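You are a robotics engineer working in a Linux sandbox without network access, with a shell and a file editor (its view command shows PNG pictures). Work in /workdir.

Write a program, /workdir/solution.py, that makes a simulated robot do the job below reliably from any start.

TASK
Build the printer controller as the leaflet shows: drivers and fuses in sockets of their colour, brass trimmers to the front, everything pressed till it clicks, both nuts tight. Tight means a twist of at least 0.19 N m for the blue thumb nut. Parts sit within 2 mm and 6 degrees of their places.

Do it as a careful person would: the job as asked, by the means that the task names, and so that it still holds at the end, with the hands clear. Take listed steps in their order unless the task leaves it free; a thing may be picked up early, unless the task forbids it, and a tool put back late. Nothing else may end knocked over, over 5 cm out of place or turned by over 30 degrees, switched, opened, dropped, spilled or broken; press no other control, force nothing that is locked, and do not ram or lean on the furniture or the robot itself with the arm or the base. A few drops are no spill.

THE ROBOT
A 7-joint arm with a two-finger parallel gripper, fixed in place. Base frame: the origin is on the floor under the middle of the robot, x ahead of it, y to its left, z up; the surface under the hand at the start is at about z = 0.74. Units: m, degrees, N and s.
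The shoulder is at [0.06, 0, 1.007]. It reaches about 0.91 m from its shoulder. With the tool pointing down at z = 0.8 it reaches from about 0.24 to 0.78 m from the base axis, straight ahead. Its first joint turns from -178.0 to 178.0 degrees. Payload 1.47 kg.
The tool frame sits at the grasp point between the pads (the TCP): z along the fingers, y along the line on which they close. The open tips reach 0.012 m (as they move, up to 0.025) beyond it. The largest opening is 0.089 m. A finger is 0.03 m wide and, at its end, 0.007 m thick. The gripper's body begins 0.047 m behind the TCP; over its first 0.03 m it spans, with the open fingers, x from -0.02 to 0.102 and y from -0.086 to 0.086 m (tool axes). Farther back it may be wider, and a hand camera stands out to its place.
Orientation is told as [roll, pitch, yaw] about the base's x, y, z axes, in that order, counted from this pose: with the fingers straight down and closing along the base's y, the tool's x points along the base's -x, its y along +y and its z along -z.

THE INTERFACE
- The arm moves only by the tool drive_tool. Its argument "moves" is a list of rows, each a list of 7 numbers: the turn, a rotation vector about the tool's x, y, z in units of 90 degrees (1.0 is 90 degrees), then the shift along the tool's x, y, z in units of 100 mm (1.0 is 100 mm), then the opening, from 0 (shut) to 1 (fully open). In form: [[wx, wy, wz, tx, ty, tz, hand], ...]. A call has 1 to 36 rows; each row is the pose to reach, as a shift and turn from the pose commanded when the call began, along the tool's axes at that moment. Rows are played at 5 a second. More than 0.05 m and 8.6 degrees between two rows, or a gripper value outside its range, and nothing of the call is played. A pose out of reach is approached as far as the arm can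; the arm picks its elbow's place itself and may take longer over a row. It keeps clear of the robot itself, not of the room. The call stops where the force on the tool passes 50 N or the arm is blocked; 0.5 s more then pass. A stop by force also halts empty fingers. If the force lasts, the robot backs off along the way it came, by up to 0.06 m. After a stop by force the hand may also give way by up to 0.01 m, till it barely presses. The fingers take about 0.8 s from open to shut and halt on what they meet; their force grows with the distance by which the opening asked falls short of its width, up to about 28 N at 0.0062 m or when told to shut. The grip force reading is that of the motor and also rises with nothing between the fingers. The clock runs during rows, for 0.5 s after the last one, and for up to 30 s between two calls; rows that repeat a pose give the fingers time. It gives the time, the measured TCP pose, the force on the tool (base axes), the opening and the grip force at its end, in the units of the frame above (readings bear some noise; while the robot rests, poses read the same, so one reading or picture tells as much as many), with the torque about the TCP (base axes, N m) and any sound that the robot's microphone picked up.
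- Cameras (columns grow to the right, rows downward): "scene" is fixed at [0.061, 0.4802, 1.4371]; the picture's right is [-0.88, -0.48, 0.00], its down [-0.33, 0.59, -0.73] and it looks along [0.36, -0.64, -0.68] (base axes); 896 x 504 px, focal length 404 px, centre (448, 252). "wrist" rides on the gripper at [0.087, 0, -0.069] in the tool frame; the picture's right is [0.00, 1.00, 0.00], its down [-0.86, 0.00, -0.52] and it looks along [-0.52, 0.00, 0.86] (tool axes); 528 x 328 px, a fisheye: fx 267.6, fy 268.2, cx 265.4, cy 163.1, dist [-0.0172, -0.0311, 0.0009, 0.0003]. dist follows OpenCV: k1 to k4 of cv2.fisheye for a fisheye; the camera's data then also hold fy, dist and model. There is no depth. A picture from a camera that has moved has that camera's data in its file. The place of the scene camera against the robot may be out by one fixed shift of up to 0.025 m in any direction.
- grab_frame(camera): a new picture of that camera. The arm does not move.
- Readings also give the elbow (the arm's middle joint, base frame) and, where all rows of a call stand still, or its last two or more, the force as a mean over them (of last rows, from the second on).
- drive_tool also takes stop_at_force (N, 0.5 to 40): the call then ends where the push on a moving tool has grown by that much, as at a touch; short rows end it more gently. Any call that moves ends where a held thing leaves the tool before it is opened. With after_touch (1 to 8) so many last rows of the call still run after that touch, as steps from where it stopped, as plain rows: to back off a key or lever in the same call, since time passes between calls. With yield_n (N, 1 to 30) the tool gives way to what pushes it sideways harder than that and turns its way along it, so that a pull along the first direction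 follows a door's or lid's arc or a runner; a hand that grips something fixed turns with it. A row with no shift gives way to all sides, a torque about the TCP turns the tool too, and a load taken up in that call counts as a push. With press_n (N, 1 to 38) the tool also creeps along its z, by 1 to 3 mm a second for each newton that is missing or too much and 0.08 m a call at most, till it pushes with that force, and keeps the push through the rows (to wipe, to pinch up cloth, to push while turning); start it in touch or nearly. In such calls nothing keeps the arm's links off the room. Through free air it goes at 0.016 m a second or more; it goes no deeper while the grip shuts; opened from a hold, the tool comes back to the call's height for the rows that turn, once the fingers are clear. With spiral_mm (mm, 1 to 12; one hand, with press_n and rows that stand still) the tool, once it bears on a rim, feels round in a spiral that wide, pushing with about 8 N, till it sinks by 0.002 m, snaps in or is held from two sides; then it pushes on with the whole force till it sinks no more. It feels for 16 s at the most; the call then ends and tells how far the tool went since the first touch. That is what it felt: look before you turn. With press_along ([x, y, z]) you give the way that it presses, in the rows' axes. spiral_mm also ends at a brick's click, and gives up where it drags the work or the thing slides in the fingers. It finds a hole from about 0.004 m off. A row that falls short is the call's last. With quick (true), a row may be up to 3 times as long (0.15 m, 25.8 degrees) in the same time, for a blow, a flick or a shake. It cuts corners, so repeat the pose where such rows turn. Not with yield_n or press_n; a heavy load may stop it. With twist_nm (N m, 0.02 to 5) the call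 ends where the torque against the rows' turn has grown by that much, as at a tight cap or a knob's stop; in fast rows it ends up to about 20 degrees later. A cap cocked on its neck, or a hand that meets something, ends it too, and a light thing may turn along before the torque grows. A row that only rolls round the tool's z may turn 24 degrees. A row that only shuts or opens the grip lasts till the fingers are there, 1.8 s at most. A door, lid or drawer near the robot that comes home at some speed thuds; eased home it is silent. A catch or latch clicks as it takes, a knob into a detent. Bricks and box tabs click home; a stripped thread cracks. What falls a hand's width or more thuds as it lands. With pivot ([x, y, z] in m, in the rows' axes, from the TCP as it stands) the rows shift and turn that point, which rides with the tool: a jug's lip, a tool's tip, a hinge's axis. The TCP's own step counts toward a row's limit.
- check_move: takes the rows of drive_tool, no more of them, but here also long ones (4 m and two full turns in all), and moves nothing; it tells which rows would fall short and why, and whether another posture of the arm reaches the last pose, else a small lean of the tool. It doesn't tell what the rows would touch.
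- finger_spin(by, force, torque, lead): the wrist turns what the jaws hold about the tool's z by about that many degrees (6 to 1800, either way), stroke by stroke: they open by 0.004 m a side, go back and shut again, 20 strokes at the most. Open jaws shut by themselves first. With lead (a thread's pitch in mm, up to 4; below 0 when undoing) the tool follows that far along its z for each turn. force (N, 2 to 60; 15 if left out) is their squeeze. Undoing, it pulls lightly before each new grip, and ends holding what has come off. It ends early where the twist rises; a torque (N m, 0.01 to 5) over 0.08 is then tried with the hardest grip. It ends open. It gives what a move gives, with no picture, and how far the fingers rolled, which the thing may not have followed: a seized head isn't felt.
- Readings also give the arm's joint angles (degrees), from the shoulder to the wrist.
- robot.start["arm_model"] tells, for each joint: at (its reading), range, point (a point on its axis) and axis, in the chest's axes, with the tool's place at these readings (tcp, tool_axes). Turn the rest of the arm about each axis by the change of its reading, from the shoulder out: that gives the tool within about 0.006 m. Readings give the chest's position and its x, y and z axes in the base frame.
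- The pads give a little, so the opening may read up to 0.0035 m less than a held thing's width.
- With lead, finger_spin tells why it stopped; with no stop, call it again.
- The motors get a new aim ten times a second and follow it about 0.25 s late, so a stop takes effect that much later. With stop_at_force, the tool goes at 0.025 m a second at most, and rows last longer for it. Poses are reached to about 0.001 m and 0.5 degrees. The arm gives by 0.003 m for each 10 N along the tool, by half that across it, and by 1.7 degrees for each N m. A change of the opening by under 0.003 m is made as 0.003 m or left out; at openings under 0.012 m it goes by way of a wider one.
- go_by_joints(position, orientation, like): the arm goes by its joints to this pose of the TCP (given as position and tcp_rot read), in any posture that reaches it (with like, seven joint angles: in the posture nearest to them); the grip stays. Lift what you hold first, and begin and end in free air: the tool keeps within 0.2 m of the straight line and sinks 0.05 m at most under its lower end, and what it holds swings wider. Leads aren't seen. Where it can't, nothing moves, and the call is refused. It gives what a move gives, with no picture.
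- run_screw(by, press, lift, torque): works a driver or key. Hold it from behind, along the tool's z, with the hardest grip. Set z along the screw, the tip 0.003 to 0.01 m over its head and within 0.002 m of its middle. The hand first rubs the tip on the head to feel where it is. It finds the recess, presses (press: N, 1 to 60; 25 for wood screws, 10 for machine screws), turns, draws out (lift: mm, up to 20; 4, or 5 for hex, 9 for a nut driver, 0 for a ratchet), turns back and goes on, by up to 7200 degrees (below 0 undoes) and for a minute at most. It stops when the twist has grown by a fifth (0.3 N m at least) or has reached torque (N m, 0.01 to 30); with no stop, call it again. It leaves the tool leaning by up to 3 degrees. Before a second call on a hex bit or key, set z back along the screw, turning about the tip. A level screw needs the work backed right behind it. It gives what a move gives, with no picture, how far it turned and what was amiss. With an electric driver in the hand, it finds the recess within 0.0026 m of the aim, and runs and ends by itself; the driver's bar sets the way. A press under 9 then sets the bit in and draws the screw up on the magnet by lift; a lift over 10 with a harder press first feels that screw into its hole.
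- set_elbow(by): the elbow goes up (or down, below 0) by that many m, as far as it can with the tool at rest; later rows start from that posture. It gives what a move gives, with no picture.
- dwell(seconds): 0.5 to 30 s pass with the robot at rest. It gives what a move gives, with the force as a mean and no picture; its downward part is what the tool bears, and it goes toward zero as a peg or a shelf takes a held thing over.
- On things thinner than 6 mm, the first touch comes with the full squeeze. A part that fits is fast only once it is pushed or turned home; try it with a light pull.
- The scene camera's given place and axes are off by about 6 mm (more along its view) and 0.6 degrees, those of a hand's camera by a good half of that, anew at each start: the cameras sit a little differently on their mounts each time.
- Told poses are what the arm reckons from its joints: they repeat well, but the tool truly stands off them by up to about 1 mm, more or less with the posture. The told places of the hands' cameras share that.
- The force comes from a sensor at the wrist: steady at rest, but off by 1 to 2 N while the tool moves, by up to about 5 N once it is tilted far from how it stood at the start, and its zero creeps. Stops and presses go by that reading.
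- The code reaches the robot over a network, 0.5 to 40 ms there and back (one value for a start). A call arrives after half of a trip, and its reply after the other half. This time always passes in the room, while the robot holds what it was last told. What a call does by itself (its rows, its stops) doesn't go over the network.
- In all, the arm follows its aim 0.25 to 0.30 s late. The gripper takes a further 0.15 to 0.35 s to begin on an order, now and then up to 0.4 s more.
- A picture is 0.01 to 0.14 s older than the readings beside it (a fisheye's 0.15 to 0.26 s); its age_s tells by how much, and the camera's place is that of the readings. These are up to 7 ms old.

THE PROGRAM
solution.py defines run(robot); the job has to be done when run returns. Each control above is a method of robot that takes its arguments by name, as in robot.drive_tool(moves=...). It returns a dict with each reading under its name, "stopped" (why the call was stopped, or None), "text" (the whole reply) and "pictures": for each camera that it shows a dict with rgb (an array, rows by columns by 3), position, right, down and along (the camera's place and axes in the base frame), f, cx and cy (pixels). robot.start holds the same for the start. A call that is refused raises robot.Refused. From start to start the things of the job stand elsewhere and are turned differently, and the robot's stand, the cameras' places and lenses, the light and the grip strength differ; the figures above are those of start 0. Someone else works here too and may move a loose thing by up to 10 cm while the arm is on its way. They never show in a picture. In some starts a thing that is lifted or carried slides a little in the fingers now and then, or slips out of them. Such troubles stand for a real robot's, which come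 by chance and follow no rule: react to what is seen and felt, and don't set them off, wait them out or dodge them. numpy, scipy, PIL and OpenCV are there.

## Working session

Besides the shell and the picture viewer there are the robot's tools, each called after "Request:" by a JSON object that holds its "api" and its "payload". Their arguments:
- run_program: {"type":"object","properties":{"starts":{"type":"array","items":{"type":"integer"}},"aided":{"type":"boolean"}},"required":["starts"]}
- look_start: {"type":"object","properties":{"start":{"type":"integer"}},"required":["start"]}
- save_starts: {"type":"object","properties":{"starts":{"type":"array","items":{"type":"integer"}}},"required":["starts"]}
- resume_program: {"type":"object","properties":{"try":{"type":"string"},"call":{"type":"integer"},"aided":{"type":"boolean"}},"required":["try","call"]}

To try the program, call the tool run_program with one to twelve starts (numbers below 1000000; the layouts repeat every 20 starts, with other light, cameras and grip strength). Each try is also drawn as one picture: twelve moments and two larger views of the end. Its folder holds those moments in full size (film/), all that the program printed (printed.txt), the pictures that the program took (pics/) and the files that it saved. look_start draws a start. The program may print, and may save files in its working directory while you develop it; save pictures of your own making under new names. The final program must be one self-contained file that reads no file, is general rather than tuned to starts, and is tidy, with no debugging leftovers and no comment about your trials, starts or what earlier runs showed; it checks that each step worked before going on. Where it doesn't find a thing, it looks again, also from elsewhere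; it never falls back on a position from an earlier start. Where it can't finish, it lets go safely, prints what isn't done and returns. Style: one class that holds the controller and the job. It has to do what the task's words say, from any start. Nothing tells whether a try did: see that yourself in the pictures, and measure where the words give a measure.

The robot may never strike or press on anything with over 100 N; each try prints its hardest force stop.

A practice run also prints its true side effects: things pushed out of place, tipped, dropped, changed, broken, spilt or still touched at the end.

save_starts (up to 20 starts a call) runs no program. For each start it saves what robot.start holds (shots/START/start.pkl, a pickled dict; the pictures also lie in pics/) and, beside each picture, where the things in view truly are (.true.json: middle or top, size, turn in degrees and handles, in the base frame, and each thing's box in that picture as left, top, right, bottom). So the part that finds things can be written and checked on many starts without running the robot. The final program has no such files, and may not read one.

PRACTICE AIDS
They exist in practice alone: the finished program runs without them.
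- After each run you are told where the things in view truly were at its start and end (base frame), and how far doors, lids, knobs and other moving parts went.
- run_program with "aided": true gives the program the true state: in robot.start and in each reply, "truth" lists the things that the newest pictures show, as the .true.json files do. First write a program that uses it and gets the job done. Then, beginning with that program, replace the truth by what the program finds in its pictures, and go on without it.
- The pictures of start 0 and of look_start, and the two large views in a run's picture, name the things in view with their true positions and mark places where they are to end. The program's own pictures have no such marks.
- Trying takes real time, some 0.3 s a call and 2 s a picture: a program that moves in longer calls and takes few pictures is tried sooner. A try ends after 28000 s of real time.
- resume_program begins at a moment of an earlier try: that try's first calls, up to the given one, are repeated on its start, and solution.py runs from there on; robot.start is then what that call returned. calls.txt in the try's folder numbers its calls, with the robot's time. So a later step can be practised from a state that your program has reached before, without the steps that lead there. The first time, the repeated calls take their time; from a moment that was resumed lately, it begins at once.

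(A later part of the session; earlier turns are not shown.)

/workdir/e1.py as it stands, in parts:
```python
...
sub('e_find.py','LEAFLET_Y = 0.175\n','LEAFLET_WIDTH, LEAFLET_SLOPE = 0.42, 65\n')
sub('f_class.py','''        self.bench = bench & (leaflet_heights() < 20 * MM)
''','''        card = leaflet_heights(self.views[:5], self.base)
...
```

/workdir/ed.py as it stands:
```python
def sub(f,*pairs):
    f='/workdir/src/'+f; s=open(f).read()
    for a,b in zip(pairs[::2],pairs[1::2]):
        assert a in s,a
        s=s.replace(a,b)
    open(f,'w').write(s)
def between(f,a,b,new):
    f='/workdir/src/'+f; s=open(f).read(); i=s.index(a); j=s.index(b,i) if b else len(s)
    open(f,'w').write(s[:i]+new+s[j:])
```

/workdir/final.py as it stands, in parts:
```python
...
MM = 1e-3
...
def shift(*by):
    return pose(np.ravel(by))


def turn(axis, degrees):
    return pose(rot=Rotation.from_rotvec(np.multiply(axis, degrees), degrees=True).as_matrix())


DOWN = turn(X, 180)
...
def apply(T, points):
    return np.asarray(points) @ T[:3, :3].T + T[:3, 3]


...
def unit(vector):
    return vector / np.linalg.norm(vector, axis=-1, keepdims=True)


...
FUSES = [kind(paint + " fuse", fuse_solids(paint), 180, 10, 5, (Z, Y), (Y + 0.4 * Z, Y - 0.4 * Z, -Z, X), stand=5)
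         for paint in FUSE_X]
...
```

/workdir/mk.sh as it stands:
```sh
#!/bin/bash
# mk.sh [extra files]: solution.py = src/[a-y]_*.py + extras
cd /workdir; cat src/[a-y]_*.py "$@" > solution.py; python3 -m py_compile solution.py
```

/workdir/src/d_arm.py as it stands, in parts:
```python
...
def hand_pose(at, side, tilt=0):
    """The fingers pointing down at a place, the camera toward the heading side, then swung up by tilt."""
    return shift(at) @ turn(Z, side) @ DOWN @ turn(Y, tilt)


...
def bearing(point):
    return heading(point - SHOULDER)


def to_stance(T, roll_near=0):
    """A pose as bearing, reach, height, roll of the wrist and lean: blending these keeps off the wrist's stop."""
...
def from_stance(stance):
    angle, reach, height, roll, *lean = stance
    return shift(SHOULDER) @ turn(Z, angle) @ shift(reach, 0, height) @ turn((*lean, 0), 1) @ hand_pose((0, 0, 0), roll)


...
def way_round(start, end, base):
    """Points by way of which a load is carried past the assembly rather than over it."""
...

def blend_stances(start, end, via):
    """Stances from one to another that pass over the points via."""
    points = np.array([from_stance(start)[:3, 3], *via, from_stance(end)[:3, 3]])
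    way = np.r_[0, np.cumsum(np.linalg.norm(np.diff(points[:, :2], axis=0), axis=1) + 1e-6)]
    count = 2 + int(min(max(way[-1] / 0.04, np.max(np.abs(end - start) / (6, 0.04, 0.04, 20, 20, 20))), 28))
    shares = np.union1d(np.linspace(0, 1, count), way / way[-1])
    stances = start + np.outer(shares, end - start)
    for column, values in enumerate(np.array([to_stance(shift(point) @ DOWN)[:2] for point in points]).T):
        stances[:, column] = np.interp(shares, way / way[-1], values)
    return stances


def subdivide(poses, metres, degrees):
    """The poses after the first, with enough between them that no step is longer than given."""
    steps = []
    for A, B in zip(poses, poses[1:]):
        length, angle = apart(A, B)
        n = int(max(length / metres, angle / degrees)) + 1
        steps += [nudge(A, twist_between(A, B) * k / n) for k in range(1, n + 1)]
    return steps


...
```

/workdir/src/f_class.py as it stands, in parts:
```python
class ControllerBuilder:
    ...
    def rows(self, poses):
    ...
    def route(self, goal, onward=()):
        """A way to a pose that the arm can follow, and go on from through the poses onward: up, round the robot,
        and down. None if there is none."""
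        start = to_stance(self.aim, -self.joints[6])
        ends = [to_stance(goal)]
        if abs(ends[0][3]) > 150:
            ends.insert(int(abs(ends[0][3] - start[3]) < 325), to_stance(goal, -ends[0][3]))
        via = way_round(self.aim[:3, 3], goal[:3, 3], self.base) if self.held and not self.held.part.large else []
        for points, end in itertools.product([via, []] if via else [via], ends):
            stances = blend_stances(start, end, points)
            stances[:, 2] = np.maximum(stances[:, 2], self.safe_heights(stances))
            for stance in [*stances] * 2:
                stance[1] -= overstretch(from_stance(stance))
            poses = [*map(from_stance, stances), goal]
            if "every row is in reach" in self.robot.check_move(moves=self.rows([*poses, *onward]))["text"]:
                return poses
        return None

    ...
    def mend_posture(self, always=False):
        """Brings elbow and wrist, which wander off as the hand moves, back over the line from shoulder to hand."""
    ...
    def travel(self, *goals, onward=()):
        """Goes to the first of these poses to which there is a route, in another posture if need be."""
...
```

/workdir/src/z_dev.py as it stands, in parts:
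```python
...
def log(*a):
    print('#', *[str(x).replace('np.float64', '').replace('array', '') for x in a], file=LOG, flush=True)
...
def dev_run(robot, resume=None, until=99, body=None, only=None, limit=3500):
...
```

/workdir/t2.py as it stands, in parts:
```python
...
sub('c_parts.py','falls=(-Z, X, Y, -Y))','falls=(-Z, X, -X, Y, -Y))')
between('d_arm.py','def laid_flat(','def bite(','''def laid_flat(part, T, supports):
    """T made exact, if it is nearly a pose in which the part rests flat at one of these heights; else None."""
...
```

```bash
cd /workdir; ./nt 043 219 14 260 | head -120
```

```text
==== checkpoint 14 call 1045 real 1278 sim 485
ranked terminal block 1.02 [314.7 479.0]
inspect terminal block [314.2 480.2 745.7 88.5 1.0 116.8] 0.71 0.85 True
 truth [-204.4 -154.9 -0.6] 166.0 90
grip terminal block [-0.0 20.5 10.5 90.0 0.0 0.0] cost 400 0 w 21.0 gap 31.0 
hover [315.8 479.5 745.6 90.0 0.0 118.2] 0.02 'off' [1.8 -0.7]
TROUBLE terminal block it is no longer where it was
ranked terminal block 1.02 [314.7 479.0]
inspect terminal block [349.8 503.3 741.3 -3.9 -1.1 135.0] 0.3 0.24 False
 truth NOT FOUND [-204.8 -154.3 -0.5] 166.0 90
ranked terminal block 0.93 [119.2 319.1]
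inspect terminal block [116.3 319.2 745.5 89.9 -0.5 166.1] 0.9 0.83 True
 truth [0.1 0.6 -0.5] 166.0 90
grip terminal block [-7.1 23.2 18.3 126.6 28.2 57.5] cost 3389 2989 w 28.6 gap 33.6 
hover [116.9 319.3 745.5 90.0 -0.0 166.8] 0.93 'off' [0.6 0.1]
short -0.4
put down [344.0 239.7 745.5 90.0 -0.0 -135.0] cost -881 touch -0.0
inspect terminal block [343.7 239.2 745.1 90.2 -0.2 -135.8] 0.7 0.88 True
 truth [0.6 0.2 -0.5] -136.0 90
grip terminal block [0.0 20.7 30.7 180.0 30.0 90.0] cost 0 0 w 21.0 gap 31.0 slanted 
hover [344.0 239.2 745.5 90.0 -0.0 -135.9] 0.88 'off' [0.2 -0.1]
slant touch -0.7795914698375261
short 0.3
TROUBLE terminal block it slipped out of the fingers
stray terminal block [-170. 56. 31.] 0.25
inspect terminal block [277.5 539.1 744.8 87.9 -0.9 112.3] 0.77 0.8 True
 truth [220.8 -1313.9 -735.5] -150.0 90
 truth stray [] found [-206. 64.2 5.5]
grip terminal block [0.0 20.6 6.5 90.0 -90.0 0.0] cost 432 32 w 21.0 gap 31.0 
hover [277.9 539.1 745.5 90.0 -0.0 112.6] 0.78 'off' [0.4 0.2]
short 0.0
TROUBLE terminal block it slipped out of the fingers
stray terminal block [-170. 30. 23.] 0.59
inspect terminal block [278.3 508.6 760.8 -179.9 -0.7 -1.1] 0.47 0.86 True
 truth [229.6 -1279.7 -740.5] -150.0 90
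 truth stray [] found [-188. 33.8 10.5]
grip terminal block [4.0 -0.0 -5.1 -0.0 0.0 180.0] cost 432 32 w 11.0 gap 21.0 
hover [278.4 508.7 761.0 -180.0 -0.0 -0.1] 0.51 'off' [-0. 0.1]
short 0.3
TROUBLE terminal block it slipped out of the fingers
stray terminal block [-170. 4. 19.] 0.14
 truth stray [] found False
ranked terminal block 0.87 [553.3 149.0]
inspect terminal block [551.7 151.7 750.0 30.5 -88.9 166.4] 0.57 0.85 True
 truth [-53.6 -925.8 -740.5] -150.0 90
grip terminal block [18.2 -11.7 4.3 83.2 29.3 -103.8] cost 1526 1126 w 22.7 gap 27.7 
hover [551.6 151.6 750.5 110.6 -90.0 86.6] 0.56 'off' [0.1 -0.2]
short -1.0
put down [319.7 339.3 750.5 110.6 -90.0 -5.6] cost -533 touch -0.2
inspect terminal block [319.1 339.1 750.1 -16.5 -89.3 122.4] 0.51 0.79 True
 truth [186. -1100. -740.5] -150.0 90
grip terminal block [15.7 0.0 30.6 180.0 30.0 0.0] cost 0 0 w 11.0 gap 21.0 slanted 
hover [319.6 339.5 750.5 75.2 -90.0 30.2] 0.44 'off' [0.3 0.4]
slant touch -0.4964718562839865
short 0.5
put down [339.4 210.3 740.0 -0.2 0.0 -0.0] cost -1005 touch -0.1
inspect terminal block [340.0 210.0 739.6 -0.4 -0.0 179.7] 0.83 0.86 True
 truth [168. -980.9 -740.4] -150.0 90
grip terminal block [0.0 0.0 36.3 -180.0 0.0 90.0] cost 0 0 w 21.0 gap 31.0 direct
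hover [339.8 209.9 739.9 -0.0 0.0 179.9] 0.74 'off' [-0.2 -0. ]
short 0.6
truth in hand [640.6 958.5 -772.1] tilt 90 yaw -105
in hand 0.8 4.07 [1.5 0.3 -0.4] [0.1 -5.5 -0.2] 0.78 3.99 [0.8 0.3 0.5] [0.1 -6.2 -0.2] gap 0.0
touched [0.4 0.2 1.2] seat yaw in tool 90
offered [0.3 0.2 1. ]
pressed [0.8 -0.3 -0.4] True
==== checkpoint 15 call 1487 real 1700 sim 668
ranked terminal block 0.68 [479.1 283.9]
inspect terminal block [456.1 294.2 747.0 91.6 -4.9 131.7] 0.35 0.16 False
 truth NOT FOUND [28.9 -1054.9 -740.5] -150.0 90
ranked terminal block 0.59 [198.2 487.3]
ranked terminal block 0.59 [198.2 487.3]
ranked terminal block 0.61 [733.8 306.2]
inspect terminal block [741.6 344.1 749.7 28.4 -80.9 110.0] 0.35 0.3 False
 truth NOT FOUND [-225.8 -1077.2 -740.5] -150.0 90
ranked terminal block 0.6 [199.4 486.5]
ranked terminal block 0.6 [199.4 486.5]
ranked terminal block 0.6 [199.4 486.5]
ranked terminal block 0.62 [562.1 -43.1]
inspect terminal block [552.2 -60.1 739.1 -0.0 0.7 111.5] 0.15 0.35 True
 truth NOT FOUND [-54.1 -727.9 -740.5] -150.0 90
ranked terminal block 0.6 [333.3 385.9]
inspect terminal block [332.3 397.2 745.2 90.0 -1.2 -48.2] 0.12 0.25 False
 truth NOT FOUND [183.8 -1162.2 -740.5] -150.0 90
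ranked terminal block 0.6 [199.4 486.5]
inspect terminal block [169.1 514.3 764.2 174.3 1.1 46.6] 0.25 0.2 False
 truth NOT FOUND [308.6 -1257.5 -740.4] -150.0 90
ranked terminal block 0.59 [565.9 -33.1]
inspect terminal block [599.0 -34.4 747.8 98.5 -14.3 -52.8] 0.22 0.15 True
 truth NOT FOUND [-52.6 -728.8 -740.5] -150.0 90
ranked terminal block 0.59 [306.2 389.5]
inspect terminal block [333.1 379.2 746.9 88.0 -2.3 -139.0] 0.29 0.29 False
 truth NOT FOUND [191.3 -1160.5 -740.5] -150.0 90
ranked terminal block 0.55 [552.4 -48.0]
inspect terminal block [583.2 -49.4 741.6 -1.0 0.4 0.9] 0.11 0.36 True
 truth NOT FOUND [-53.5 -728.3 -740.5] -150.0 90
ranked terminal block 0.53 [453.8 312.3]
inspect terminal block [467.3 338.3 743.4 80.8 -5.3 42.6] 0.26 0.05 False
 truth NOT FOUND [54.2 -1083.3 -740.5] -150.0 90
ranked terminal block 0.53 [483.1 309.7]
inspect terminal block [458.7 291.5 746.0 87.2 3.2 134.3] 0.29 0.1 False
 truth NOT FOUND [24.9 -1070.2 -740.5] -150.0 90
TROUBLE terminal block it was not found
stray terminal block [-170. 4. 19.] 0.13
 truth stray [] found False
ranked terminal block 0.68 [617.2 -0.2]
inspect terminal block [624.8 -8.3 763.2 -173.9 2.1 24.1] 0.2 0.19 False
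 truth NOT FOUND [-109.2 -770.8 -740.5] -150.0 90
ranked terminal block 0.66 [614.7 1.1]
inspect terminal block [626.3 -7.5 763.7 -175.0 -7.5 39.3] 0.19 0.19 False
 truth NOT FOUND [-106.7 -772.1 -740.5] -150.0 90
ranked terminal block 0.66 [413.2 222.5]
inspect terminal block [407.5 200.1 760.3 -170.9 -14.2 55.7] 0.1 0.22 False
 truth NOT FOUND [84.3 -993.5 -740.5] -150.0 90
ranked terminal block 0.58 [617.5 295.1]
ranked terminal block 0.67 [595.7 -62.9]
inspect terminal block [573.8 -64.5 737.8 -1.3 -0.6 14.1] 0.17 0.39 True
 truth NOT FOUND [-87.7 -708.1 -740.5] -150.0 90
ranked terminal block 0.64 [567.6 -76.1]
inspect terminal block [570.1 -70.1 749.0 19.6 -82.2 -152.9] 0.18 0.39 True
```

```bash
cd /workdir && grep -c "travel failed" runs/043*/log.txt; grep -n "TROUBLE\|out of reach\|blocked\|forearm\|# shove" runs/043*/log.txt | cut -c1-240; grep -h "# pushed\|tips touch" runs/043*/log.txt | paste - - | cut -c1-120
```

```text
runs/043_start200/log.txt:0
runs/043_start201/log.txt:0
runs/043_start204/log.txt:0
runs/043_start205/log.txt:0
runs/043_start206/log.txt:0
runs/043_start207/log.txt:0
runs/043_start209/log.txt:0
runs/043_start211/log.txt:0
runs/043_start213/log.txt:0
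runs/043_start214/log.txt:0
runs/043_start217/log.txt:0
runs/043_start219/log.txt:0
runs/043_start204/log.txt:887:# TROUBLE terminal block it did not stay where it was put
runs/043_start206/log.txt:564:# TROUBLE red fuse it is no longer where it was
runs/043_start207/log.txt:69:# TROUBLE board it slipped out of the fingers
runs/043_start207/log.txt:355:# TROUBLE heat sink it is no longer where it was
runs/043_start207/log.txt:728:# TROUBLE terminal block it is no longer where it was
runs/043_start211/log.txt:773:# TROUBLE red fuse a finger met something
runs/043_start211/log.txt:832:# TROUBLE red fuse it slipped out of the fingers
runs/043_start217/log.txt:116:# TROUBLE red driver it is no longer where it was
runs/043_start217/log.txt:501:# TROUBLE heat sink it is no longer where it was
runs/043_start217/log.txt:590:# TROUBLE heat sink it slipped out of the fingers
runs/043_start219/log.txt:764:# TROUBLE terminal block it is no longer where it was
runs/043_start219/log.txt:823:# TROUBLE terminal block it slipped out of the fingers
runs/043_start219/log.txt:860:# TROUBLE terminal block it slipped out of the fingers
runs/043_start219/log.txt:900:# TROUBLE terminal block it slipped out of the fingers
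runs/043_start219/log.txt:1155:# TROUBLE terminal block it was not found
runs/043_start219/log.txt:1354:# TROUBLE terminal block it was not found
runs/043_start219/log.txt:1521:# TROUBLE terminal block it was not found
# tips touch [0.4 0.2 0.2]	# pushed [ 0.4  0.2 -1.5] True
# tips touch [ 0.7 -0.9  1. ]	# pushed [ 0.5 -0.3 -0.6] True
# tips touch [ 0.8 -0.4 -1.8]	# pushed [ 1.7 -0.3 -2.1] True
# tips touch [ 0.5  0.  -1.7]	# pushed [ 1.4  0.  -2.1] True
# tips touch [ 0.3 -0.5 -0.3]	# pushed [ 0.6 -0.5 -1. ] True
# tips touch [-0.2  0.   1.2]	# pushed [-0.1 -0.2 -0.2] True
# tips touch [ 0.3  0.2 -1.8]	# pushed [ 1.2  1.2 -2.6] True
# tips touch [ 0.1 -0.1 -1.8]	# pushed [ 1.1  1.  -2.3] True
# tips touch [-0.1 -0.1 -0.6]	# pushed [ 0.1  0.3 -1.6] True
# tips touch [-0.2  0.3 -1.7]	# pushed [ 0.5  1.2 -2.1] True
# tips touch [ 0.1  0.2 -1.8]	# pushed [ 0.9  1.  -2.1] True
# tips touch [ 0.4 -0.2  0.1]	# pushed [ 0.5 -0.3 -1.1] True
# tips touch [ 0.9 -0.4  0.4]	# pushed [ 1.2  0.1 -1.6] True
# tips touch [ 0.2  0.5 -1.5]	# pushed [ 1.5  0.5 -1.8] True
# tips touch [-0.2 -0.2 -1.8]	# pushed [ 1.6 -0.2 -2. ] True
# tips touch [ 0.3 -0.6  0.3]	# pushed [ 0.6 -0.5 -0.9] True
# tips touch [ 0.4  0.2 -1.9]	# pushed [ 0.8  0.7 -2.3] True
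# tips touch [ 0.7  0.5 -1.5]	# pushed [ 1.3  1.1 -1.9] True
# tips touch [-0.1 -0.4  0.2]	# pushed [ 0.2 -0.3 -0.8] True
# tips touch [0.4 0.4 0.8]	# pushed [ 0.4  0.6 -0.8] True
# tips touch [-0.2  0.3  0.7]	# pushed [-0.2  0.7 -1. ] True
# tips touch [0.3 0.4 1. ]	# pushed [ 0.4  0.7 -0.9] True
# tips touch [ 0.2  0.1 -1. ]	# pushed [ 1.5  1.1 -1.7] True
# tips touch [ 0.4  0.2 -0.9]	# pushed [ 1.4  1.2 -1.4] True
# tips touch [ 0.2 -0.3  1.2]	# pushed [ 0.2  0.1 -0.7] True
# tips touch [ 0.5 -0.1 -1.7]	# pushed [ 1.6  1.  -2.1] True
# tips touch [ 0.4 -0.  -1.6]	# pushed [ 1.1  0.7 -2. ] True
# tips touch [0.2 0.2 0.1]	# pushed [-0.2 -0.  -1. ] True
# tips touch [ 0.6 -0.3 -1.9]	# pushed [ 1.6 -0.2 -2.4] True
# tips touch [ 0.2 -0.  -1.8]	# pushed [ 1.4 -0.2 -2.3] True
# tips touch [-0.1  0.1 -0.1]	# pushed [ 0.1  0.2 -1.5] True
# tips touch [ 0.1 -0.4 -2.2]	# pushed [ 1.9 -0.3 -2.8] True
# tips touch [ 0.1  0.3 -2.2]	# pushed [ 1.   0.4 -2.7] True
# tips touch [ 0.1  0.2 -1.1]	# pushed [ 0.4 -0.  -1.9] True
# tips touch [ 0.4  0.1 -2.1]	# pushed [ 1.8 -0.  -2.6] True
# tips touch [ 0.3 -0.3 -2.1]	# pushed [ 1.  -0.2 -2.5] True
# tips touch [-0.2 -0.  -0.8]	# pushed [-0.3 -0.  -1.6] True
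# tips touch [0.3 0.9 0.5]	# pushed [ 0.4  1.1 -1.2] True
# tips touch [-0.2  0.7 -1.3]	# pushed [ 0.7  1.9 -1.8] True
# tips touch [ 0.   0.5 -1.4]	# pushed [ 0.6  1.3 -1.6] True
# tips touch [ 0.7  0.3 -0.3]	# pushed [ 0.7  0.2 -1. ] True
# tips touch [0.4 0.7 0.3]	# pushed [-0.1  0.7 -1.5] True
# tips touch [0.5 0.4 0.2]	# pushed [ 0.8  0.8 -1.1] True
```

```bash
cd /workdir && sed -n 806,905p runs/043_start219/log.txt | grep -v " picture " | cut -c1-250
```

```text
# inspect terminal block ([343.7, 239.2, 745.1, 90.2, -0.2, -135.8], (0.7), 0.88, True)
#   truth  [ 0.6  0.2 -0.5] -136.0 90
# grip terminal block [0.0, 20.7, 30.7, 180.0, 30.0, 90.0] cost 0 0 w 21.0 gap 31.0 slanted 
1127 follow<travel 20 322.0 261.7 799.2 [0.1, 60.0, 134.3] F [1.4, 0.0, 0.4] g 30.2 q7 157
# hover ([344.0, 239.2, 745.5, 90.0, -0.0, -135.9], (0.88), 'off', ([ 0.2, -0.1]))
1130 follow<settle 1 322.4 260.8 799.2 [-0.7, 59.9, 133.7] F [1.3, 0.0, 0.7] g 30.2 q7 157
1132 creep<take 13 5 322.7 261.1 769.3 [0.2, 60.0, 134.5] F [0.9, 0.0, 0.7] g 30.2 q7 159
1133 creep<take 10 3 323.3 261.2 765.4 [0.2, 60.0, 134.4] F [1.4, 0.0, 1.1] g 30.2 q7 160 stopped in row 9: TOUCH
# slant touch -0.7795914698375261
1135 follow<settle 1 322.4 262.2 765.7 [0.1, 59.9, 133.9] F [1.4, 0.2, 0.6] g 30.2 q7 160
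1137 follow<settle 1 323.2 261.5 766.6 [0.2, 59.9, 134.4] F [0.7, 0.1, 0.3] g 30.2 q7 160
# short 0.3
1140 set_gap<take 3 323.1 261.5 766.5 [0.1, 60.2, 134.3] F [1.2, -0.2, 0.3] g 20.9 q7 160
1141 creep<take 5 6 323.0 261.0 778.0 [0.1, 60.2, 134.3] F [1.3, 0.4, 0.7] g 20.9 q7 159
1144 follow<travel 22 455.3 194.0 845.0 [35.5, -7.8, -168.9] F [1.4, 0.6, 0.6] g 0.0 q7 41 stopped in row 16: the held thing left the tool; the commanded pose is now the measured one
# TROUBLE terminal block it slipped out of the fingers
1145 rest<recover dwell 0.8 455.3 194.0 845.0 [35.5, -7.8, -168.9] F [1.0, 0.2, 0.7] g 0.0 q7 41 heard: thud, thud
1146 set_gap<recover 3 455.4 194.0 845.0 [35.5, -7.7, -168.9] F [1.0, 0.4, 0.4] g 0.0 q7 41
1147 follow<lift 4 455.8 194.1 875.1 [35.5, -7.7, -168.9] F [0.9, 0.5, 0.6] g 0.0 q7 39
1149 follow<travel 20 387.3 345.5 867.5 [0.2, -4.6, 100.1] F [1.2, 0.0, 0.6] g 88.9 q7 121
1153 follow<travel 14 391.9 351.0 869.1 [0.2, -5.1, -179.9] F [1.0, 0.1, 0.5] g 88.9 q7 44
1157 follow<travel 11 351.6 316.0 858.1 [0.0, 24.9, -134.8] F [1.2, 0.2, 0.6] g 88.9 q7 1
1161 follow<travel 11 389.3 357.2 869.2 [0.1, -4.6, -90.2] F [1.2, 0.2, 0.7] g 88.9 q7 -36
1165 follow<travel 14 381.3 353.2 870.1 [-0.2, -5.0, -10.0] F [1.4, 0.1, 0.6] g 88.9 q7 -113
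# stray terminal block [-170.   56.   31.] 0.25
1170 follow<travel 7 328.7 512.1 844.0 [-0.1, 0.0, 0.0] F [0.9, -0.2, 0.6] g 88.9 q7 -108
1175 follow<travel 22 303.2 518.9 844.7 [0.0, -0.1, -133.7] F [1.3, 0.2, 0.2] g 88.9 q7 18
1176 follow<travel 13 288.0 521.6 845.0 [0.0, 0.1, 150.0] F [1.1, -0.1, 0.6] g 88.9 q7 91
1181 follow<travel 17 306.1 509.8 848.1 [0.1, -15.1, -120.0] F [0.9, 0.3, 0.4] g 88.9 q7 4
1186 follow<travel 22 306.6 512.9 847.4 [-3.0, -11.4, 108.9] F [1.3, 0.4, 0.9] g 88.9 q7 119
1187 follow<travel 4 306.1 514.0 848.0 [0.2, -15.0, 90.2] F [1.2, 0.2, 0.3] g 88.9 q7 134
# inspect terminal block ([277.5, 539.1, 744.8, 87.9, -0.9, 112.3], (0.77), 0.8, True)
#   truth  [  220.8 -1313.9  -735.5] -150.0 90
#   truth stray [] found [-206.    64.2    5.5]
# grip terminal block [0.0, 20.6, 6.5, 90.0, -90.0, 0.0] cost 432 32 w 21.0 gap 31.0  
1192 follow<travel 20 284.0 542.0 799.4 [0.1, 0.3, -157.4] F [0.8, 0.5, 0.8] g 30.2 q7 44
# hover ([277.9, 539.1, 745.5, 90.0, -0.0, 112.6], (0.78), 'off', ([0.4, 0.2]))
1195 creep<take 17 5 283.6 541.5 766.1 [-0.3, 0.0, -157.5] F [0.9, 0.1, 0.2] g 30.2 q7 44
# short 0.0
1197 set_gap<take 3 283.5 541.3 765.9 [-0.2, 0.0, -157.3] F [1.4, 0.1, 0.2] g 20.9 q7 44
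1198 creep<take 5 6 283.5 541.3 777.7 [-0.2, 0.0, -157.3] F [1.2, 0.1, 0.2] g 20.9 q7 44
1202 follow<travel 22 252.5 473.1 804.0 [0.0, 0.1, -122.4] F [1.2, -0.1, 0.5] g 0.0 q7 11 stopped in row 8: the held thing left the tool; the commanded pose is now the measured one
# TROUBLE terminal block it slipped out of the fingers
1204 set_gap<recover 3 252.6 473.1 804.0 [0.0, 0.0, -122.5] F [1.3, 0.0, 0.2] g 0.0 q7 12
1205 follow<lift 4 252.2 472.4 833.8 [0.0, 0.1, -122.5] F [1.4, 0.4, 0.3] g 0.0 q7 11
1207 follow<travel 22 373.6 364.0 863.3 [-1.0, -4.4, 117.3] F [1.3, 0.5, 0.9] g 88.6 q7 104
1208 follow<travel 4 386.7 346.3 866.6 [0.0, -4.7, 100.3] F [1.3, 0.6, 0.5] g 88.6 q7 119
1212 follow<travel 14 392.6 350.4 869.6 [0.1, -5.1, 179.8] F [1.7, 0.4, 0.6] g 88.6 q7 40
1216 follow<travel 11 352.0 315.8 858.4 [-0.3, 25.0, -135.0] F [1.3, 0.2, 0.3] g 88.6 q7 9
1220 follow<travel 11 388.4 357.1 869.5 [-0.1, -4.9, -89.9] F [1.1, 0.4, 0.4] g 88.6 q7 -40
1224 follow<travel 14 381.9 354.0 869.7 [-0.4, -5.2, -10.0] F [1.2, 0.1, 0.4] g 88.6 q7 -115
# stray terminal block [-170.   30.   23.] 0.59
1229 follow<travel 6 310.0 494.4 836.6 [0.0, -0.1, 0.0] F [1.1, -0.4, 0.8] g 88.6 q7 -115
1234 follow<travel 22 275.2 483.5 837.6 [-0.2, 0.1, -131.4] F [1.4, 0.1, 0.3] g 88.6 q7 11
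1235 follow<travel 4 270.1 481.4 837.6 [-0.3, 0.1, -149.8] F [1.4, 0.1, 0.2] g 88.6 q7 29
1240 follow<travel 17 287.0 494.2 839.6 [0.0, -14.9, 119.8] F [1.2, 0.4, 0.6] g 88.6 q7 97
1245 follow<travel 22 289.1 492.1 839.5 [3.0, -11.4, -108.9] F [1.2, 0.5, 0.2] g 88.6 q7 -7
1246 follow<travel 4 288.8 491.5 840.2 [0.3, -15.1, -90.2] F [1.5, -0.2, 0.4] g 88.6 q7 -22
# inspect terminal block ([278.3, 508.6, 760.8, -179.9, -0.7, -1.1], (0.47), 0.86, True)
#   truth  [  229.6 -1279.7  -740.5] -150.0 90
#   truth stray [] found [-188.    33.8   10.5]
# grip terminal block [4.0, -0.0, -5.1, -0.0, 0.0, 180.0] cost 432 32 w 11.0 gap 21.0  
1251 follow<travel 17 282.6 508.6 799.2 [0.1, 0.4, -1.1] F [1.3, -0.2, 0.1] g 21.6 q7 -108
# hover ([278.4, 508.7, 761.0, -180.0, -0.0, -0.1], (0.51), 'off', ([-0. ,  0.1]))
1254 follow<settle 1 282.3 508.5 798.1 [-0.2, 0.0, -0.1] F [0.9, 0.2, 0.5] g 21.6 q7 -109
1256 follow<settle 1 282.6 509.2 799.5 [-0.2, 0.0, -0.2] F [1.2, 0.1, 0.5] g 21.6 q7 -109
1258 creep<take 17 5 282.3 509.0 766.4 [0.2, -0.4, -0.1] F [1.0, 0.2, 0.7] g 21.6 q7 -109
# short 0.3
1260 set_gap<take 3 282.3 509.0 766.5 [0.2, -0.4, -0.1] F [1.2, 0.5, 0.8] g 11.2 q7 -109
1261 creep<take 5 6 282.2 508.7 778.0 [0.2, -0.4, -0.1] F [1.4, 0.6, 0.1] g 11.2 q7 -109
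1265 follow<travel 22 488.0 363.6 880.1 [-0.1, 0.1, -136.6] F [0.7, 0.3, 0.4] g 11.2 q7 -9
1266 follow<travel 17 549.3 218.2 831.7 [0.1, -0.2, 134.9] F [1.2, 0.0, 1.0] g 0.0 q7 54 heard: thud stopped in row 16: the held thing left the tool; the commanded pose is now the measured one
# TROUBLE terminal block it slipped out of the fingers
1268 set_gap<recover 3 548.9 218.2 831.5 [0.1, -0.2, 135.0] F [0.9, 0.4, 0.3] g 0.0 q7 54
1269 follow<lift 4 549.5 217.9 861.5 [0.1, -0.1, 135.0] F [1.3, 0.1, 0.2] g 0.0 q7 56
1271 follow<travel 8 387.7 345.9 867.0 [0.2, -4.5, 99.9] F [1.3, 0.3, 0.1] g 88.9 q7 115
1275 follow<travel 14 392.0 350.8 869.8 [0.0, -5.0, -179.8] F [1.4, 0.2, 0.6] g 88.9 q7 36
```

```bash
cd /workdir && grep -h -B1 "slipped out" runs/03[6-9]*/log.txt runs/04*/log.txt | grep -v "^--" | grep -v TROUBLE | cut -c1-200; echo; grep -c "slipped out" runs/03[6-9]*/log.txt runs/04*/log.txt | grep -v ":0"
```

```text
265 follow<travel 22 482.7 369.7 830.2 [0.2, -0.1, -146.9] F [0.1, -0.4, 0.7] g 0.0 q7 -8 stopped in row 12: the held thing left the tool; the commanded pose is now the measured one
775 follow<travel 17 503.4 398.9 818.7 [0.0, 0.0, -85.3] F [0.5, -1.1, 0.5] g 0.0 q7 -44 stopped in row 9: the held thing left the tool; the commanded pose is now the measured one
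1073 follow<travel 11 507.9 389.0 812.5 [0.0, -0.2, -50.8] F [0.3, -1.3, 0.1] g 0.0 q7 -84 stopped in row 7: the held thing left the tool; the commanded pose is now the measured one
1724 follow<travel 8 255.5 467.7 809.1 [-0.3, 0.4, -44.7] F [0.7, -0.8, 0.4] g 0.0 q7 -53 stopped in row 8: the held thing left the tool; the commanded pose is now the measured one
351 press<insert 6 10 3 457.1 373.5 792.6 [-0.1, 0.7, -135.3] F [0.2, -0.4, 0.7] g 0.0 q7 10 the tool went since the first touch: [-0.0007, -0.0011, 0.0026] heard: snap stopped in row 6: it sank and b
695 follow<travel 10 265.4 462.8 831.5 [0.4, 0.1, -41.6] F [-0.3, 0.0, 0.1] g 0.0 q7 -74 stopped in row 5: the held thing left the tool; the commanded pose is now the measured one
176 follow<travel 7 363.7 354.5 837.1 [0.3, -0.2, 135.4] F [-0.2, -0.4, -0.2] g 5.5 q7 100 stopped in row 6: the held thing left the tool; the commanded pose is now the measured one
1345 follow<travel 4 413.6 -99.1 807.7 [0.2, 0.0, 89.6] F [0.0, 0.4, -1.1] g 0.0 q7 74 stopped in row 4: the held thing left the tool; the commanded pose is now the measured one
1129 follow<travel 22 343.8 -134.0 806.8 [21.3, -16.0, -129.8] F [-0.2, -1.1, -0.2] g 0.0 q7 -22 stopped in row 6: the held thing left the tool; the commanded pose is now the measured one
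1190 follow<travel 22 344.1 -173.6 799.1 [0.3, 0.0, -139.1] F [-0.4, -1.1, -0.3] g 0.0 q7 -70 stopped in row 18: the held thing left the tool; the commanded pose is now the measured one
323 follow<travel 16 430.7 395.7 839.1 [0.0, -0.1, -135.0] F [0.4, 0.5, 1.0] g 0.0 q7 4 heard: thud stopped in row 16: the held thing left the tool; the commanded pose is now the measured one
478 creep<put_down 15 3 429.9 242.5 776.1 [0.2, 0.1, -45.1] F [0.2, 0.5, -0.5] g 0.0 q7 -100 stopped in row 1: the held thing left the tool; the commanded pose is now the measured one
423 follow<travel 22 419.4 269.7 827.8 [-0.2, -0.3, 123.3] F [-1.0, 0.1, -0.7] g 0.0 q7 88 stopped in row 19: the held thing left the tool; the commanded pose is now the measured one
744 follow<offer 3 443.3 390.3 808.7 [0.4, 0.0, -45.1] F [-0.1, -0.1, 0.1] g 0.0 q7 -71 stopped in row 3: the held thing left the tool; the commanded pose is now the measured one
1097 follow<travel 10 414.0 118.9 829.4 [0.1, -0.1, -89.8] F [0.0, -0.7, 0.9] g 0.0 q7 -72 stopped in row 9: the held thing left the tool; the commanded pose is now the measured one
1360 follow<settle 1 456.0 150.4 808.3 [0.1, -0.2, -89.8] F [-0.2, -0.8, 1.1] g 0.0 q7 -74 stopped in row 1: the held thing left the tool; the commanded pose is now the measured one
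1616 follow<travel 22 412.6 146.1 828.2 [-0.2, 0.1, 133.9] F [-0.2, -0.8, 0.5] g 0.0 q7 69 stopped in row 16: the held thing left the tool; the commanded pose is now the measured one
496 follow<travel 10 477.5 415.9 822.3 [0.1, 0.1, -134.9] F [-0.6, -0.1, 0.1] g 0.0 q7 -11 stopped in row 10: the held thing left the tool; the commanded pose is now the measured one
196 creep<feel 23 4 352.5 459.6 787.5 [-0.1, -0.2, 134.8] F [0.1, -0.9, 4.0] g 20.9 q7 91 stopped in row 11: TOUCH
1082 follow<travel 22 287.9 615.7 828.8 [-0.1, -0.1, -76.8] F [-0.1, 0.4, -0.3] g 0.0 q7 -41 stopped in row 17: the held thing left the tool; the commanded pose is now the measured one
1260 follow<travel 10 200.4 519.9 828.0 [0.1, -0.1, -41.2] F [0.2, -0.3, -0.1] g 0.0 q7 -69 stopped in row 6: the held thing left the tool; the commanded pose is now the measured one
261 follow<travel 18 544.9 287.5 823.4 [0.1, 0.2, 132.4] F [0.2, 0.0, -0.1] g 0.0 q7 75 stopped in row 12: the held thing left the tool; the commanded pose is now the measured one
1235 follow<travel 22 500.3 148.3 879.6 [0.2, -0.3, 83.4] F [-0.1, 0.3, -0.1] g 0.0 q7 102 heard: thud stopped in row 18: the held thing left the tool; the commanded pose is now the measured one
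822 follow<travel 10 330.1 363.4 778.8 [0.5, -12.0, 147.6] F [-0.3, -0.2, -0.2] g 0.0 q7 59 stopped in row 10: the held thing left the tool; the commanded pose is now the measured one
954 follow<travel 18 343.8 379.3 804.8 [0.2, 0.3, -134.4] F [0.1, 0.0, 0.0] g 0.0 q7 10 stopped in row 18: the held thing left the tool; the commanded pose is now the measured one
1284 follow<travel 18 485.0 -5.0 828.4 [0.2, -0.1, -94.2] F [0.2, 0.1, 0.6] g 0.0 q7 -85 stopped in row 17: the held thing left the tool; the commanded pose is now the measured one
1578 follow<travel 22 502.4 200.5 880.2 [25.9, 0.4, 167.7] F [-0.1, 0.1, 0.6] g 0.0 q7 46 heard: thud stopped in row 15: the held thing left the tool; the commanded pose is now the measured one
254 follow<travel 17 417.6 484.9 814.5 [0.1, 0.0, -130.0] F [-0.6, -0.5, -0.1] g 0.0 q7 4 stopped in row 16: the held thing left the tool; the commanded pose is now the measured one
598 follow<travel 10 513.6 382.1 805.8 [-0.1, 0.1, -135.4] F [-0.5, 0.9, 1.2] g 0.0 q7 0 stopped in row 10: the held thing left the tool; the commanded pose is now the measured one
994 follow<travel 22 537.9 266.3 826.4 [-0.3, 0.2, 88.9] F [-1.0, 0.7, 1.1] g 0.0 q7 109 stopped in row 4: the held thing left the tool; the commanded pose is now the measured one
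1502 follow<travel 22 288.1 417.6 817.8 [0.1, 0.0, -133.4] F [-1.4, 0.2, 2.2] g 0.0 q7 34 stopped in row 11: the held thing left the tool; the commanded pose is now the measured one
1569 follow<offer 3 358.2 427.8 808.7 [-0.1, -0.1, -45.1] F [-0.7, 0.0, 1.6] g 0.0 q7 -77 stopped in row 3: the held thing left the tool; the commanded pose is now the measured one
301 creep<feel 23 4 488.1 9.5 794.0 [0.0, 0.3, -90.0] F [0.1, -0.2, 0.5] g 0.0 q7 -112 stopped in row 11: the held thing left the tool; the commanded pose is now the measured one
1079 follow<travel 22 405.5 -178.8 810.0 [-0.3, 0.2, -157.3] F [-0.5, 0.4, -0.3] g 0.0 q7 -51 stopped in row 7: the held thing left the tool; the commanded pose is now the measured one
1211 follow<travel 14 384.7 -89.9 823.1 [0.0, -0.1, 136.1] F [-0.4, 0.5, 0.3] g 0.0 q7 32 heard: thud stopped in row 11: the held thing left the tool; the commanded pose is now the measured one
476 follow<travel 19 482.3 -23.9 813.7 [0.1, -0.2, -90.1] F [0.4, 0.6, -0.5] g 0.0 q7 -87 stopped in row 19: the held thing left the tool; the commanded pose is now the measured one
2233 follow<travel 20 375.7 -176.9 829.3 [-12.3, -13.3, -165.9] F [-0.8, -0.3, -0.1] g 0.0 q7 -46 stopped in row 15: the held thing left the tool; the commanded pose is now the measured one
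1210 follow<travel 22 416.1 155.1 840.0 [0.0, -0.1, -147.1] F [-0.6, 0.1, -0.4] g 0.0 q7 -11 stopped in row 12: the held thing left the tool; the commanded pose is now the measured one
667 follow<travel 22 458.0 -191.4 837.7 [0.2, -0.2, 124.7] F [-1.3, -0.1, 0.4] g 0.0 q7 29 stopped in row 10: the held thing left the tool; the commanded pose is now the measured one
1297 follow<offer 1 387.0 423.2 831.7 [0.0, 0.3, -44.5] F [0.8, 0.3, -0.5] g 0.0 q7 -64 stopped in row 1: the held thing left the tool; the commanded pose is now the measured one
1443 follow<travel 22 366.3 -156.5 833.0 [29.2, -17.1, -134.9] F [0.6, -0.4, -0.6] g 0.0 q7 0 stopped in row 8: the held thing left the tool; the commanded pose is now the measured one
148 follow<travel 14 241.3 385.3 930.4 [0.1, 0.2, 138.3] F [-0.3, -0.1, 0.2] g 16.3 q7 107 heard: thud stopped in row 6: the held thing left the tool; the commanded pose is now the measured one
1261 creep<feel 26 4 430.4 16.7 795.2 [0.2, -30.2, 0.8] F [-0.7, 1.5, 1.3] g 0.0 q7 -1 stopped in row 7: the held thing left the tool; the commanded pose is now the measured one
911 follow<travel 11 534.1 369.8 828.3 [0.1, -0.2, -66.6] F [0.0, -0.1, -0.4] g 0.0 q7 -69 stopped in row 5: the held thing left the tool; the commanded pose is now the measured one
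1144 follow<travel 22 455.3 194.0 845.0 [35.5, -7.8, -168.9] F [1.4, 0.6, 0.6] g 0.0 q7 41 stopped in row 16: the held thing left the tool; the commanded pose is now the measured one
1202 follow<travel 22 252.5 473.1 804.0 [0.0, 0.1, -122.4] F [1.2, -0.1, 0.5] g 0.0 q7 11 stopped in row 8: the held thing left the tool; the commanded pose is now the measured one
1266 follow<travel 17 549.3 218.2 831.7 [0.1, -0.2, 134.9] F [1.2, 0.0, 1.0] g 0.0 q7 54 heard: thud stopped in row 16: the held thing left the tool; the commanded pose is now the measured one

runs/036_start104/log.txt:4
runs/036_start107/log.txt:2
runs/036_start109/log.txt:1
runs/036_start111/log.txt:1
runs/036_start113/log.txt:2
runs/037_start119/log.txt:1
runs/037_start126/log.txt:1
runs/037_start137/log.txt:1
runs/038_start121/log.txt:1
runs/038_start125/log.txt:3
runs/038_start132/log.txt:1
runs/038_start135/log.txt:3
runs/038_start139/log.txt:2
runs/038_start146/log.txt:1
runs/039_start132/log.txt:1
runs/039_start162/log.txt:2
runs/039_start167/log.txt:5
runs/039_start171/log.txt:3
runs/039_start173/log.txt:2
runs/039_start176/log.txt:1
runs/039_start178/log.txt:1
runs/039_start183/log.txt:1
runs/041_start173/log.txt:1
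runs/043_start207/log.txt:1
runs/043_start211/log.txt:1
runs/043_start217/log.txt:1
runs/043_start219/log.txt:3
```

```bash
cd /workdir && python3 - <<'E'
import glob,re,numpy as np
from scipy.spatial.transform import Rotation as R
for f in sorted(glob.glob('runs/03[6-9]*/log.txt')+glob.glob('runs/04*/log.txt')):
    L=open(f).read().split('\n')
    for i,l in enumerate(L):
        if 'left the tool' in l:
            m=re.search(r' (-?[\d.]+) (-?[\d.]+) (-?[\d.]+) \[(.*?)\] F',l); p=np.array(list(map(float,m.groups()[:3]))); a=eval(m[4])
            z=R.from_euler('xyz',a,degrees=True).apply([0,0,-1]); lean=np.degrees(np.arccos(-z[2]))
            for k in L[i+1:]:
                if k.startswith('# hover') and 'None' not in k:
                    q=np.array(eval(re.search(r'\[.*?\]',k)[0])[:3]); break
            else: continue
            print(f[5:17],L[i+1][10:26].ljust(16),'h',round(p[2]-740),'lean',round(lean),'went',round(np.linalg.norm((q-p)[:2])),np.round((q-p)[:2]),'z',np.round(z[:2],2) if lean>5 else '')
E
```

```text
036_start104 green driver it  h 90 lean 0 went 25 [-20. -15.] z 
036_start104 heat sink it sli h 79 lean 0 went 22 [  0. -22.] z 
036_start104 heat sink it sli h 72 lean 0 went 71 [-48. -52.] z 
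036_start104 terminal block i h 69 lean 0 went 5 [ 3. -4.] z 
036_start107 ckpoint 5 call 3 h 67 lean 1 went 191 [  73. -177.] z 
036_start107 red fuse it slip h 92 lean 0 went 129 [  4. 129.] z 
036_start107 yellow fuse the  h 31 lean 11 went 22 [-15. -16.] z [ 0.1  -0.17]
036_start109 board it slipped h 97 lean 0 went 78 [-78.   4.] z 
036_start111 terminal block i h 68 lean 0 went 3 [-3. -2.] z 
036_start113 yellow fuse it s h 67 lean 26 went 69 [  4. -68.] z [ 0.11 -0.43]
036_start113 yellow fuse it s h 59 lean 0 went 35 [ -6. -34.] z 
036_start117 w<lift 4 720.0 3 h 26 lean 48 went 44 [41. 16.] z [0.69 0.29]
037_start119 purple driver it h 99 lean 0 went 30 [ 25. -17.] z 
037_start126 red fuse it slip h 36 lean 0 went 19 [  7. -18.] z 
037_start137 yellow fuse it s h 88 lean 0 went 40 [-15. -37.] z 
038_start121 heat sink it sli h 69 lean 0 went 24 [18. 16.] z 
038_start125 red fuse it slip h 89 lean 0 went 89 [-6. 89.] z 
038_start125 terminal block i h 68 lean 0 went 9 [1. 9.] z 
038_start125 terminal block i h 88 lean 0 went 27 [-17. -21.] z 
038_start132 blue driver it s h 82 lean 0 went 63 [-54.  34.] z 
038_start135 heat sink it sli h 89 lean 0 went 42 [-38. -17.] z 
038_start135 red fuse it slip h 88 lean 0 went 56 [-8. 56.] z 
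038_start139 green driver it  h 83 lean 0 went 31 [-24. -20.] z 
038_start139 terminal block i h 140 lean 0 went 39 [-34.  19.] z 
038_start146 yellow fuse it s h 39 lean 12 went 46 [-24.  39.] z [-0.18  0.1 ]
039_start132 radio module it  h 65 lean 0 went 2 [2. 0.] z 
039_start162 heat sink it sli h 88 lean 0 went 40 [  3. -40.] z 
039_start162 terminal block i h 140 lean 26 went 89 [-15. -88.] z [-0.09 -0.43]
039_start167 green driver it  h 74 lean 0 went 127 [-92.  87.] z 
039_start167 blue driver it s h 66 lean 0 went 8 [ 7. -3.] z 
039_start167 heat sink it sli h 86 lean 0 went 14 [-10. -10.] z 
039_start167 terminal block i h 78 lean 0 went 5 [-5.  2.] z 
039_start167 terminal block i h 69 lean 0 went 24 [-17. -16.] z 
039_start171 green driver it  h 54 lean 0 went 270 [-185. -196.] z 
039_start171 heat sink it sli h 70 lean 0 went 20 [-7. 18.] z 
039_start171 red fuse it slip h 83 lean 0 went 18 [-11. -15.] z 
039_start173 purple driver it h 74 lean 0 went 45 [ 27. -36.] z 
039_start173 ap<recover 3 363 h 135 lean 33 went 60 [58. 13.] z [0.33 0.43]
039_start173 terminal block i h 89 lean 18 went 219 [-145.  165.] z [-0.27  0.15]
039_start176 terminal block i h 100 lean 0 went 28 [-9. 26.] z 
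039_start178 heat sink it sli h 98 lean 0 went 40 [-40.  -1.] z 
041_start173 red fuse it slip h 93 lean 33 went 179 [ -44. -174.] z [ 0.16 -0.53]
043_start207 board it slipped h 190 lean 0 went 40 [-38. -12.] z 
043_start211 red fuse it slip h 55 lean 30 went 25 [ 20. -15.] z [0.5  0.01]
043_start217 heat sink it sli h 88 lean 0 went 46 [ -7. -45.] z 
043_start219 terminal block i h 105 lean 36 went 388 [-177.  345.] z [ 0.   -0.59]
043_start219 terminal block i h 64 lean 0 went 44 [26. 36.] z 
043_start219 terminal block i h 92 lean 0 went 67 [  2. -67.] z 
```

```bash
cd /workdir && python3 - <<'E'
from ed import *
between('d_arm.py','def blend_stances(','def subdivide(','''def blend_stances(start, end, via, plumb):
    """Stances from one to another that pass over the points via; if plumb, without leaning on the way."""
    points = np.array([from_stance(start)[:3, 3], *via, from_stance(end)[:3, 3]])
    way = np.r_[0, np.cumsum(np.linalg.norm(np.diff(points[:, :2], axis=0), axis=1) + 1e-6)]
    count = 2 + int(min(max(way[-1] / 0.04, np.max(np.abs(end - start) / (6, 0.04, 0.04, 20, 20, 20))), 28))
    shares = np.union1d(np.linspace(0, 1, count), way / way[-1])
    stances = start + np.outer(shares, end - start)
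    for column, values in enumerate(np.array([to_stance(shift(point) @ DOWN)[:2] for point in points]).T):
        stances[:, column] = np.interp(shares, way / way[-1], values)
    if plumb:
        stances[:, 4:] = np.maximum(1 - np.c_[shares, 1 - shares] / (0.2, 0.35), 0) @ np.array([start[4:], end[4:]])
    return stances


''')
sub('f_class.py','''        via = way_round(self.aim[:3, 3], goal[:3, 3], self.base) if self.held and not self.held.part.large else []
        for points, end in itertools.product([via, []] if via else [via], ends):
            stances = blend_stances(start, end, points)
''','''        laden = self.held and not self.held.part.large
        via = way_round(self.aim[:3, 3], goal[:3, 3], self.base) if laden else []
        leaning = laden and min(-self.aim[2, 2], -goal[2, 2]) < 0.99
        for plumb, points, end in itertools.product([True, False] if leaning else [False], [via, []][:1 + bool(via)], ends):
            stances = blend_stances(start, end, points, plumb)
''','''        and down. None if there is none."""''','''        and down. None if there is none. A small load goes with the fingers down: what slips from slanting ones
        flies far."""''',
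'''            if "every row is in reach" in self.robot.check_move(moves=self.rows([*poses, *onward]))["text"]:
''','''            if "every row is in reach" in self.robot.check_move(moves=self.rows([*poses, *onward]))["text"]:
                self.variant = plumb, len(points)
''')
E
cat > x1.py <<'E'
def run(robot):
    def body(b):
        b.travel(hand_pose((0.45, -0.2, 0.95), 0))
        real = b.base; b.loose *= 0; b.fixed *= 0; b.holder *= 0; b.table += 0.1
        for bx, by, yaw in ((0.423, -0.025, 0), (0.473, 0.075, 0), (0.387, 0.352, 45), (0.352, 0.458, 45)):
          b.base = shift(bx, by, 0.74) @ turn(Z, yaw - 90)
          for fx in (-37.5, 37.5):
            for at, side in (((0.1, -0.1), 80), ((0.12, 0.12), -80), ((-0.02, -0.1), -80), ((-0.12, -0.1), 80)):
                b.held = None
                b.mend_posture(always=False)
                p = apply(b.base, (*at, 0.13))
                try:
                    b.travel(hand_pose(p, bearing(p) + side, 60))
                except Trouble: log('skip'); continue
                b.held = Record(part=FUSES[0], pose=np.eye(4), width=0)
                goal = hand_pose(apply(b.base, (fx * MM, -0.042, 0.047)), yaw + 180, -30)
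                high = shift(0, 0, 0.09)
                onward = (shift(0, 0, 0.017) @ goal, shift(-12 * MM * (Z + unit(goal[:3, 3] * (1, 1, 0)))) @ goal)
                aside = apply(turn(Z, yaw), (-0.042, 0, 0)); n = b.robot.n
                try: b.travel(*(high @ shift(s * aside) @ goal for s in (1, 0.5, 0)), onward=onward)
                except Trouble: print('TRAVEL FAILED')
                print(bx, by, fx, at, b.variant, b.robot.n - n, np.round(b.joints), 'every' in b.robot.check_move(moves=b.rows(onward))['text'])
    dev_run(robot, resume=('039_start173', 0), body=body, limit=2000)
E
./mk.sh src/z_dev.py x1.py
```

```text
(no output)
```

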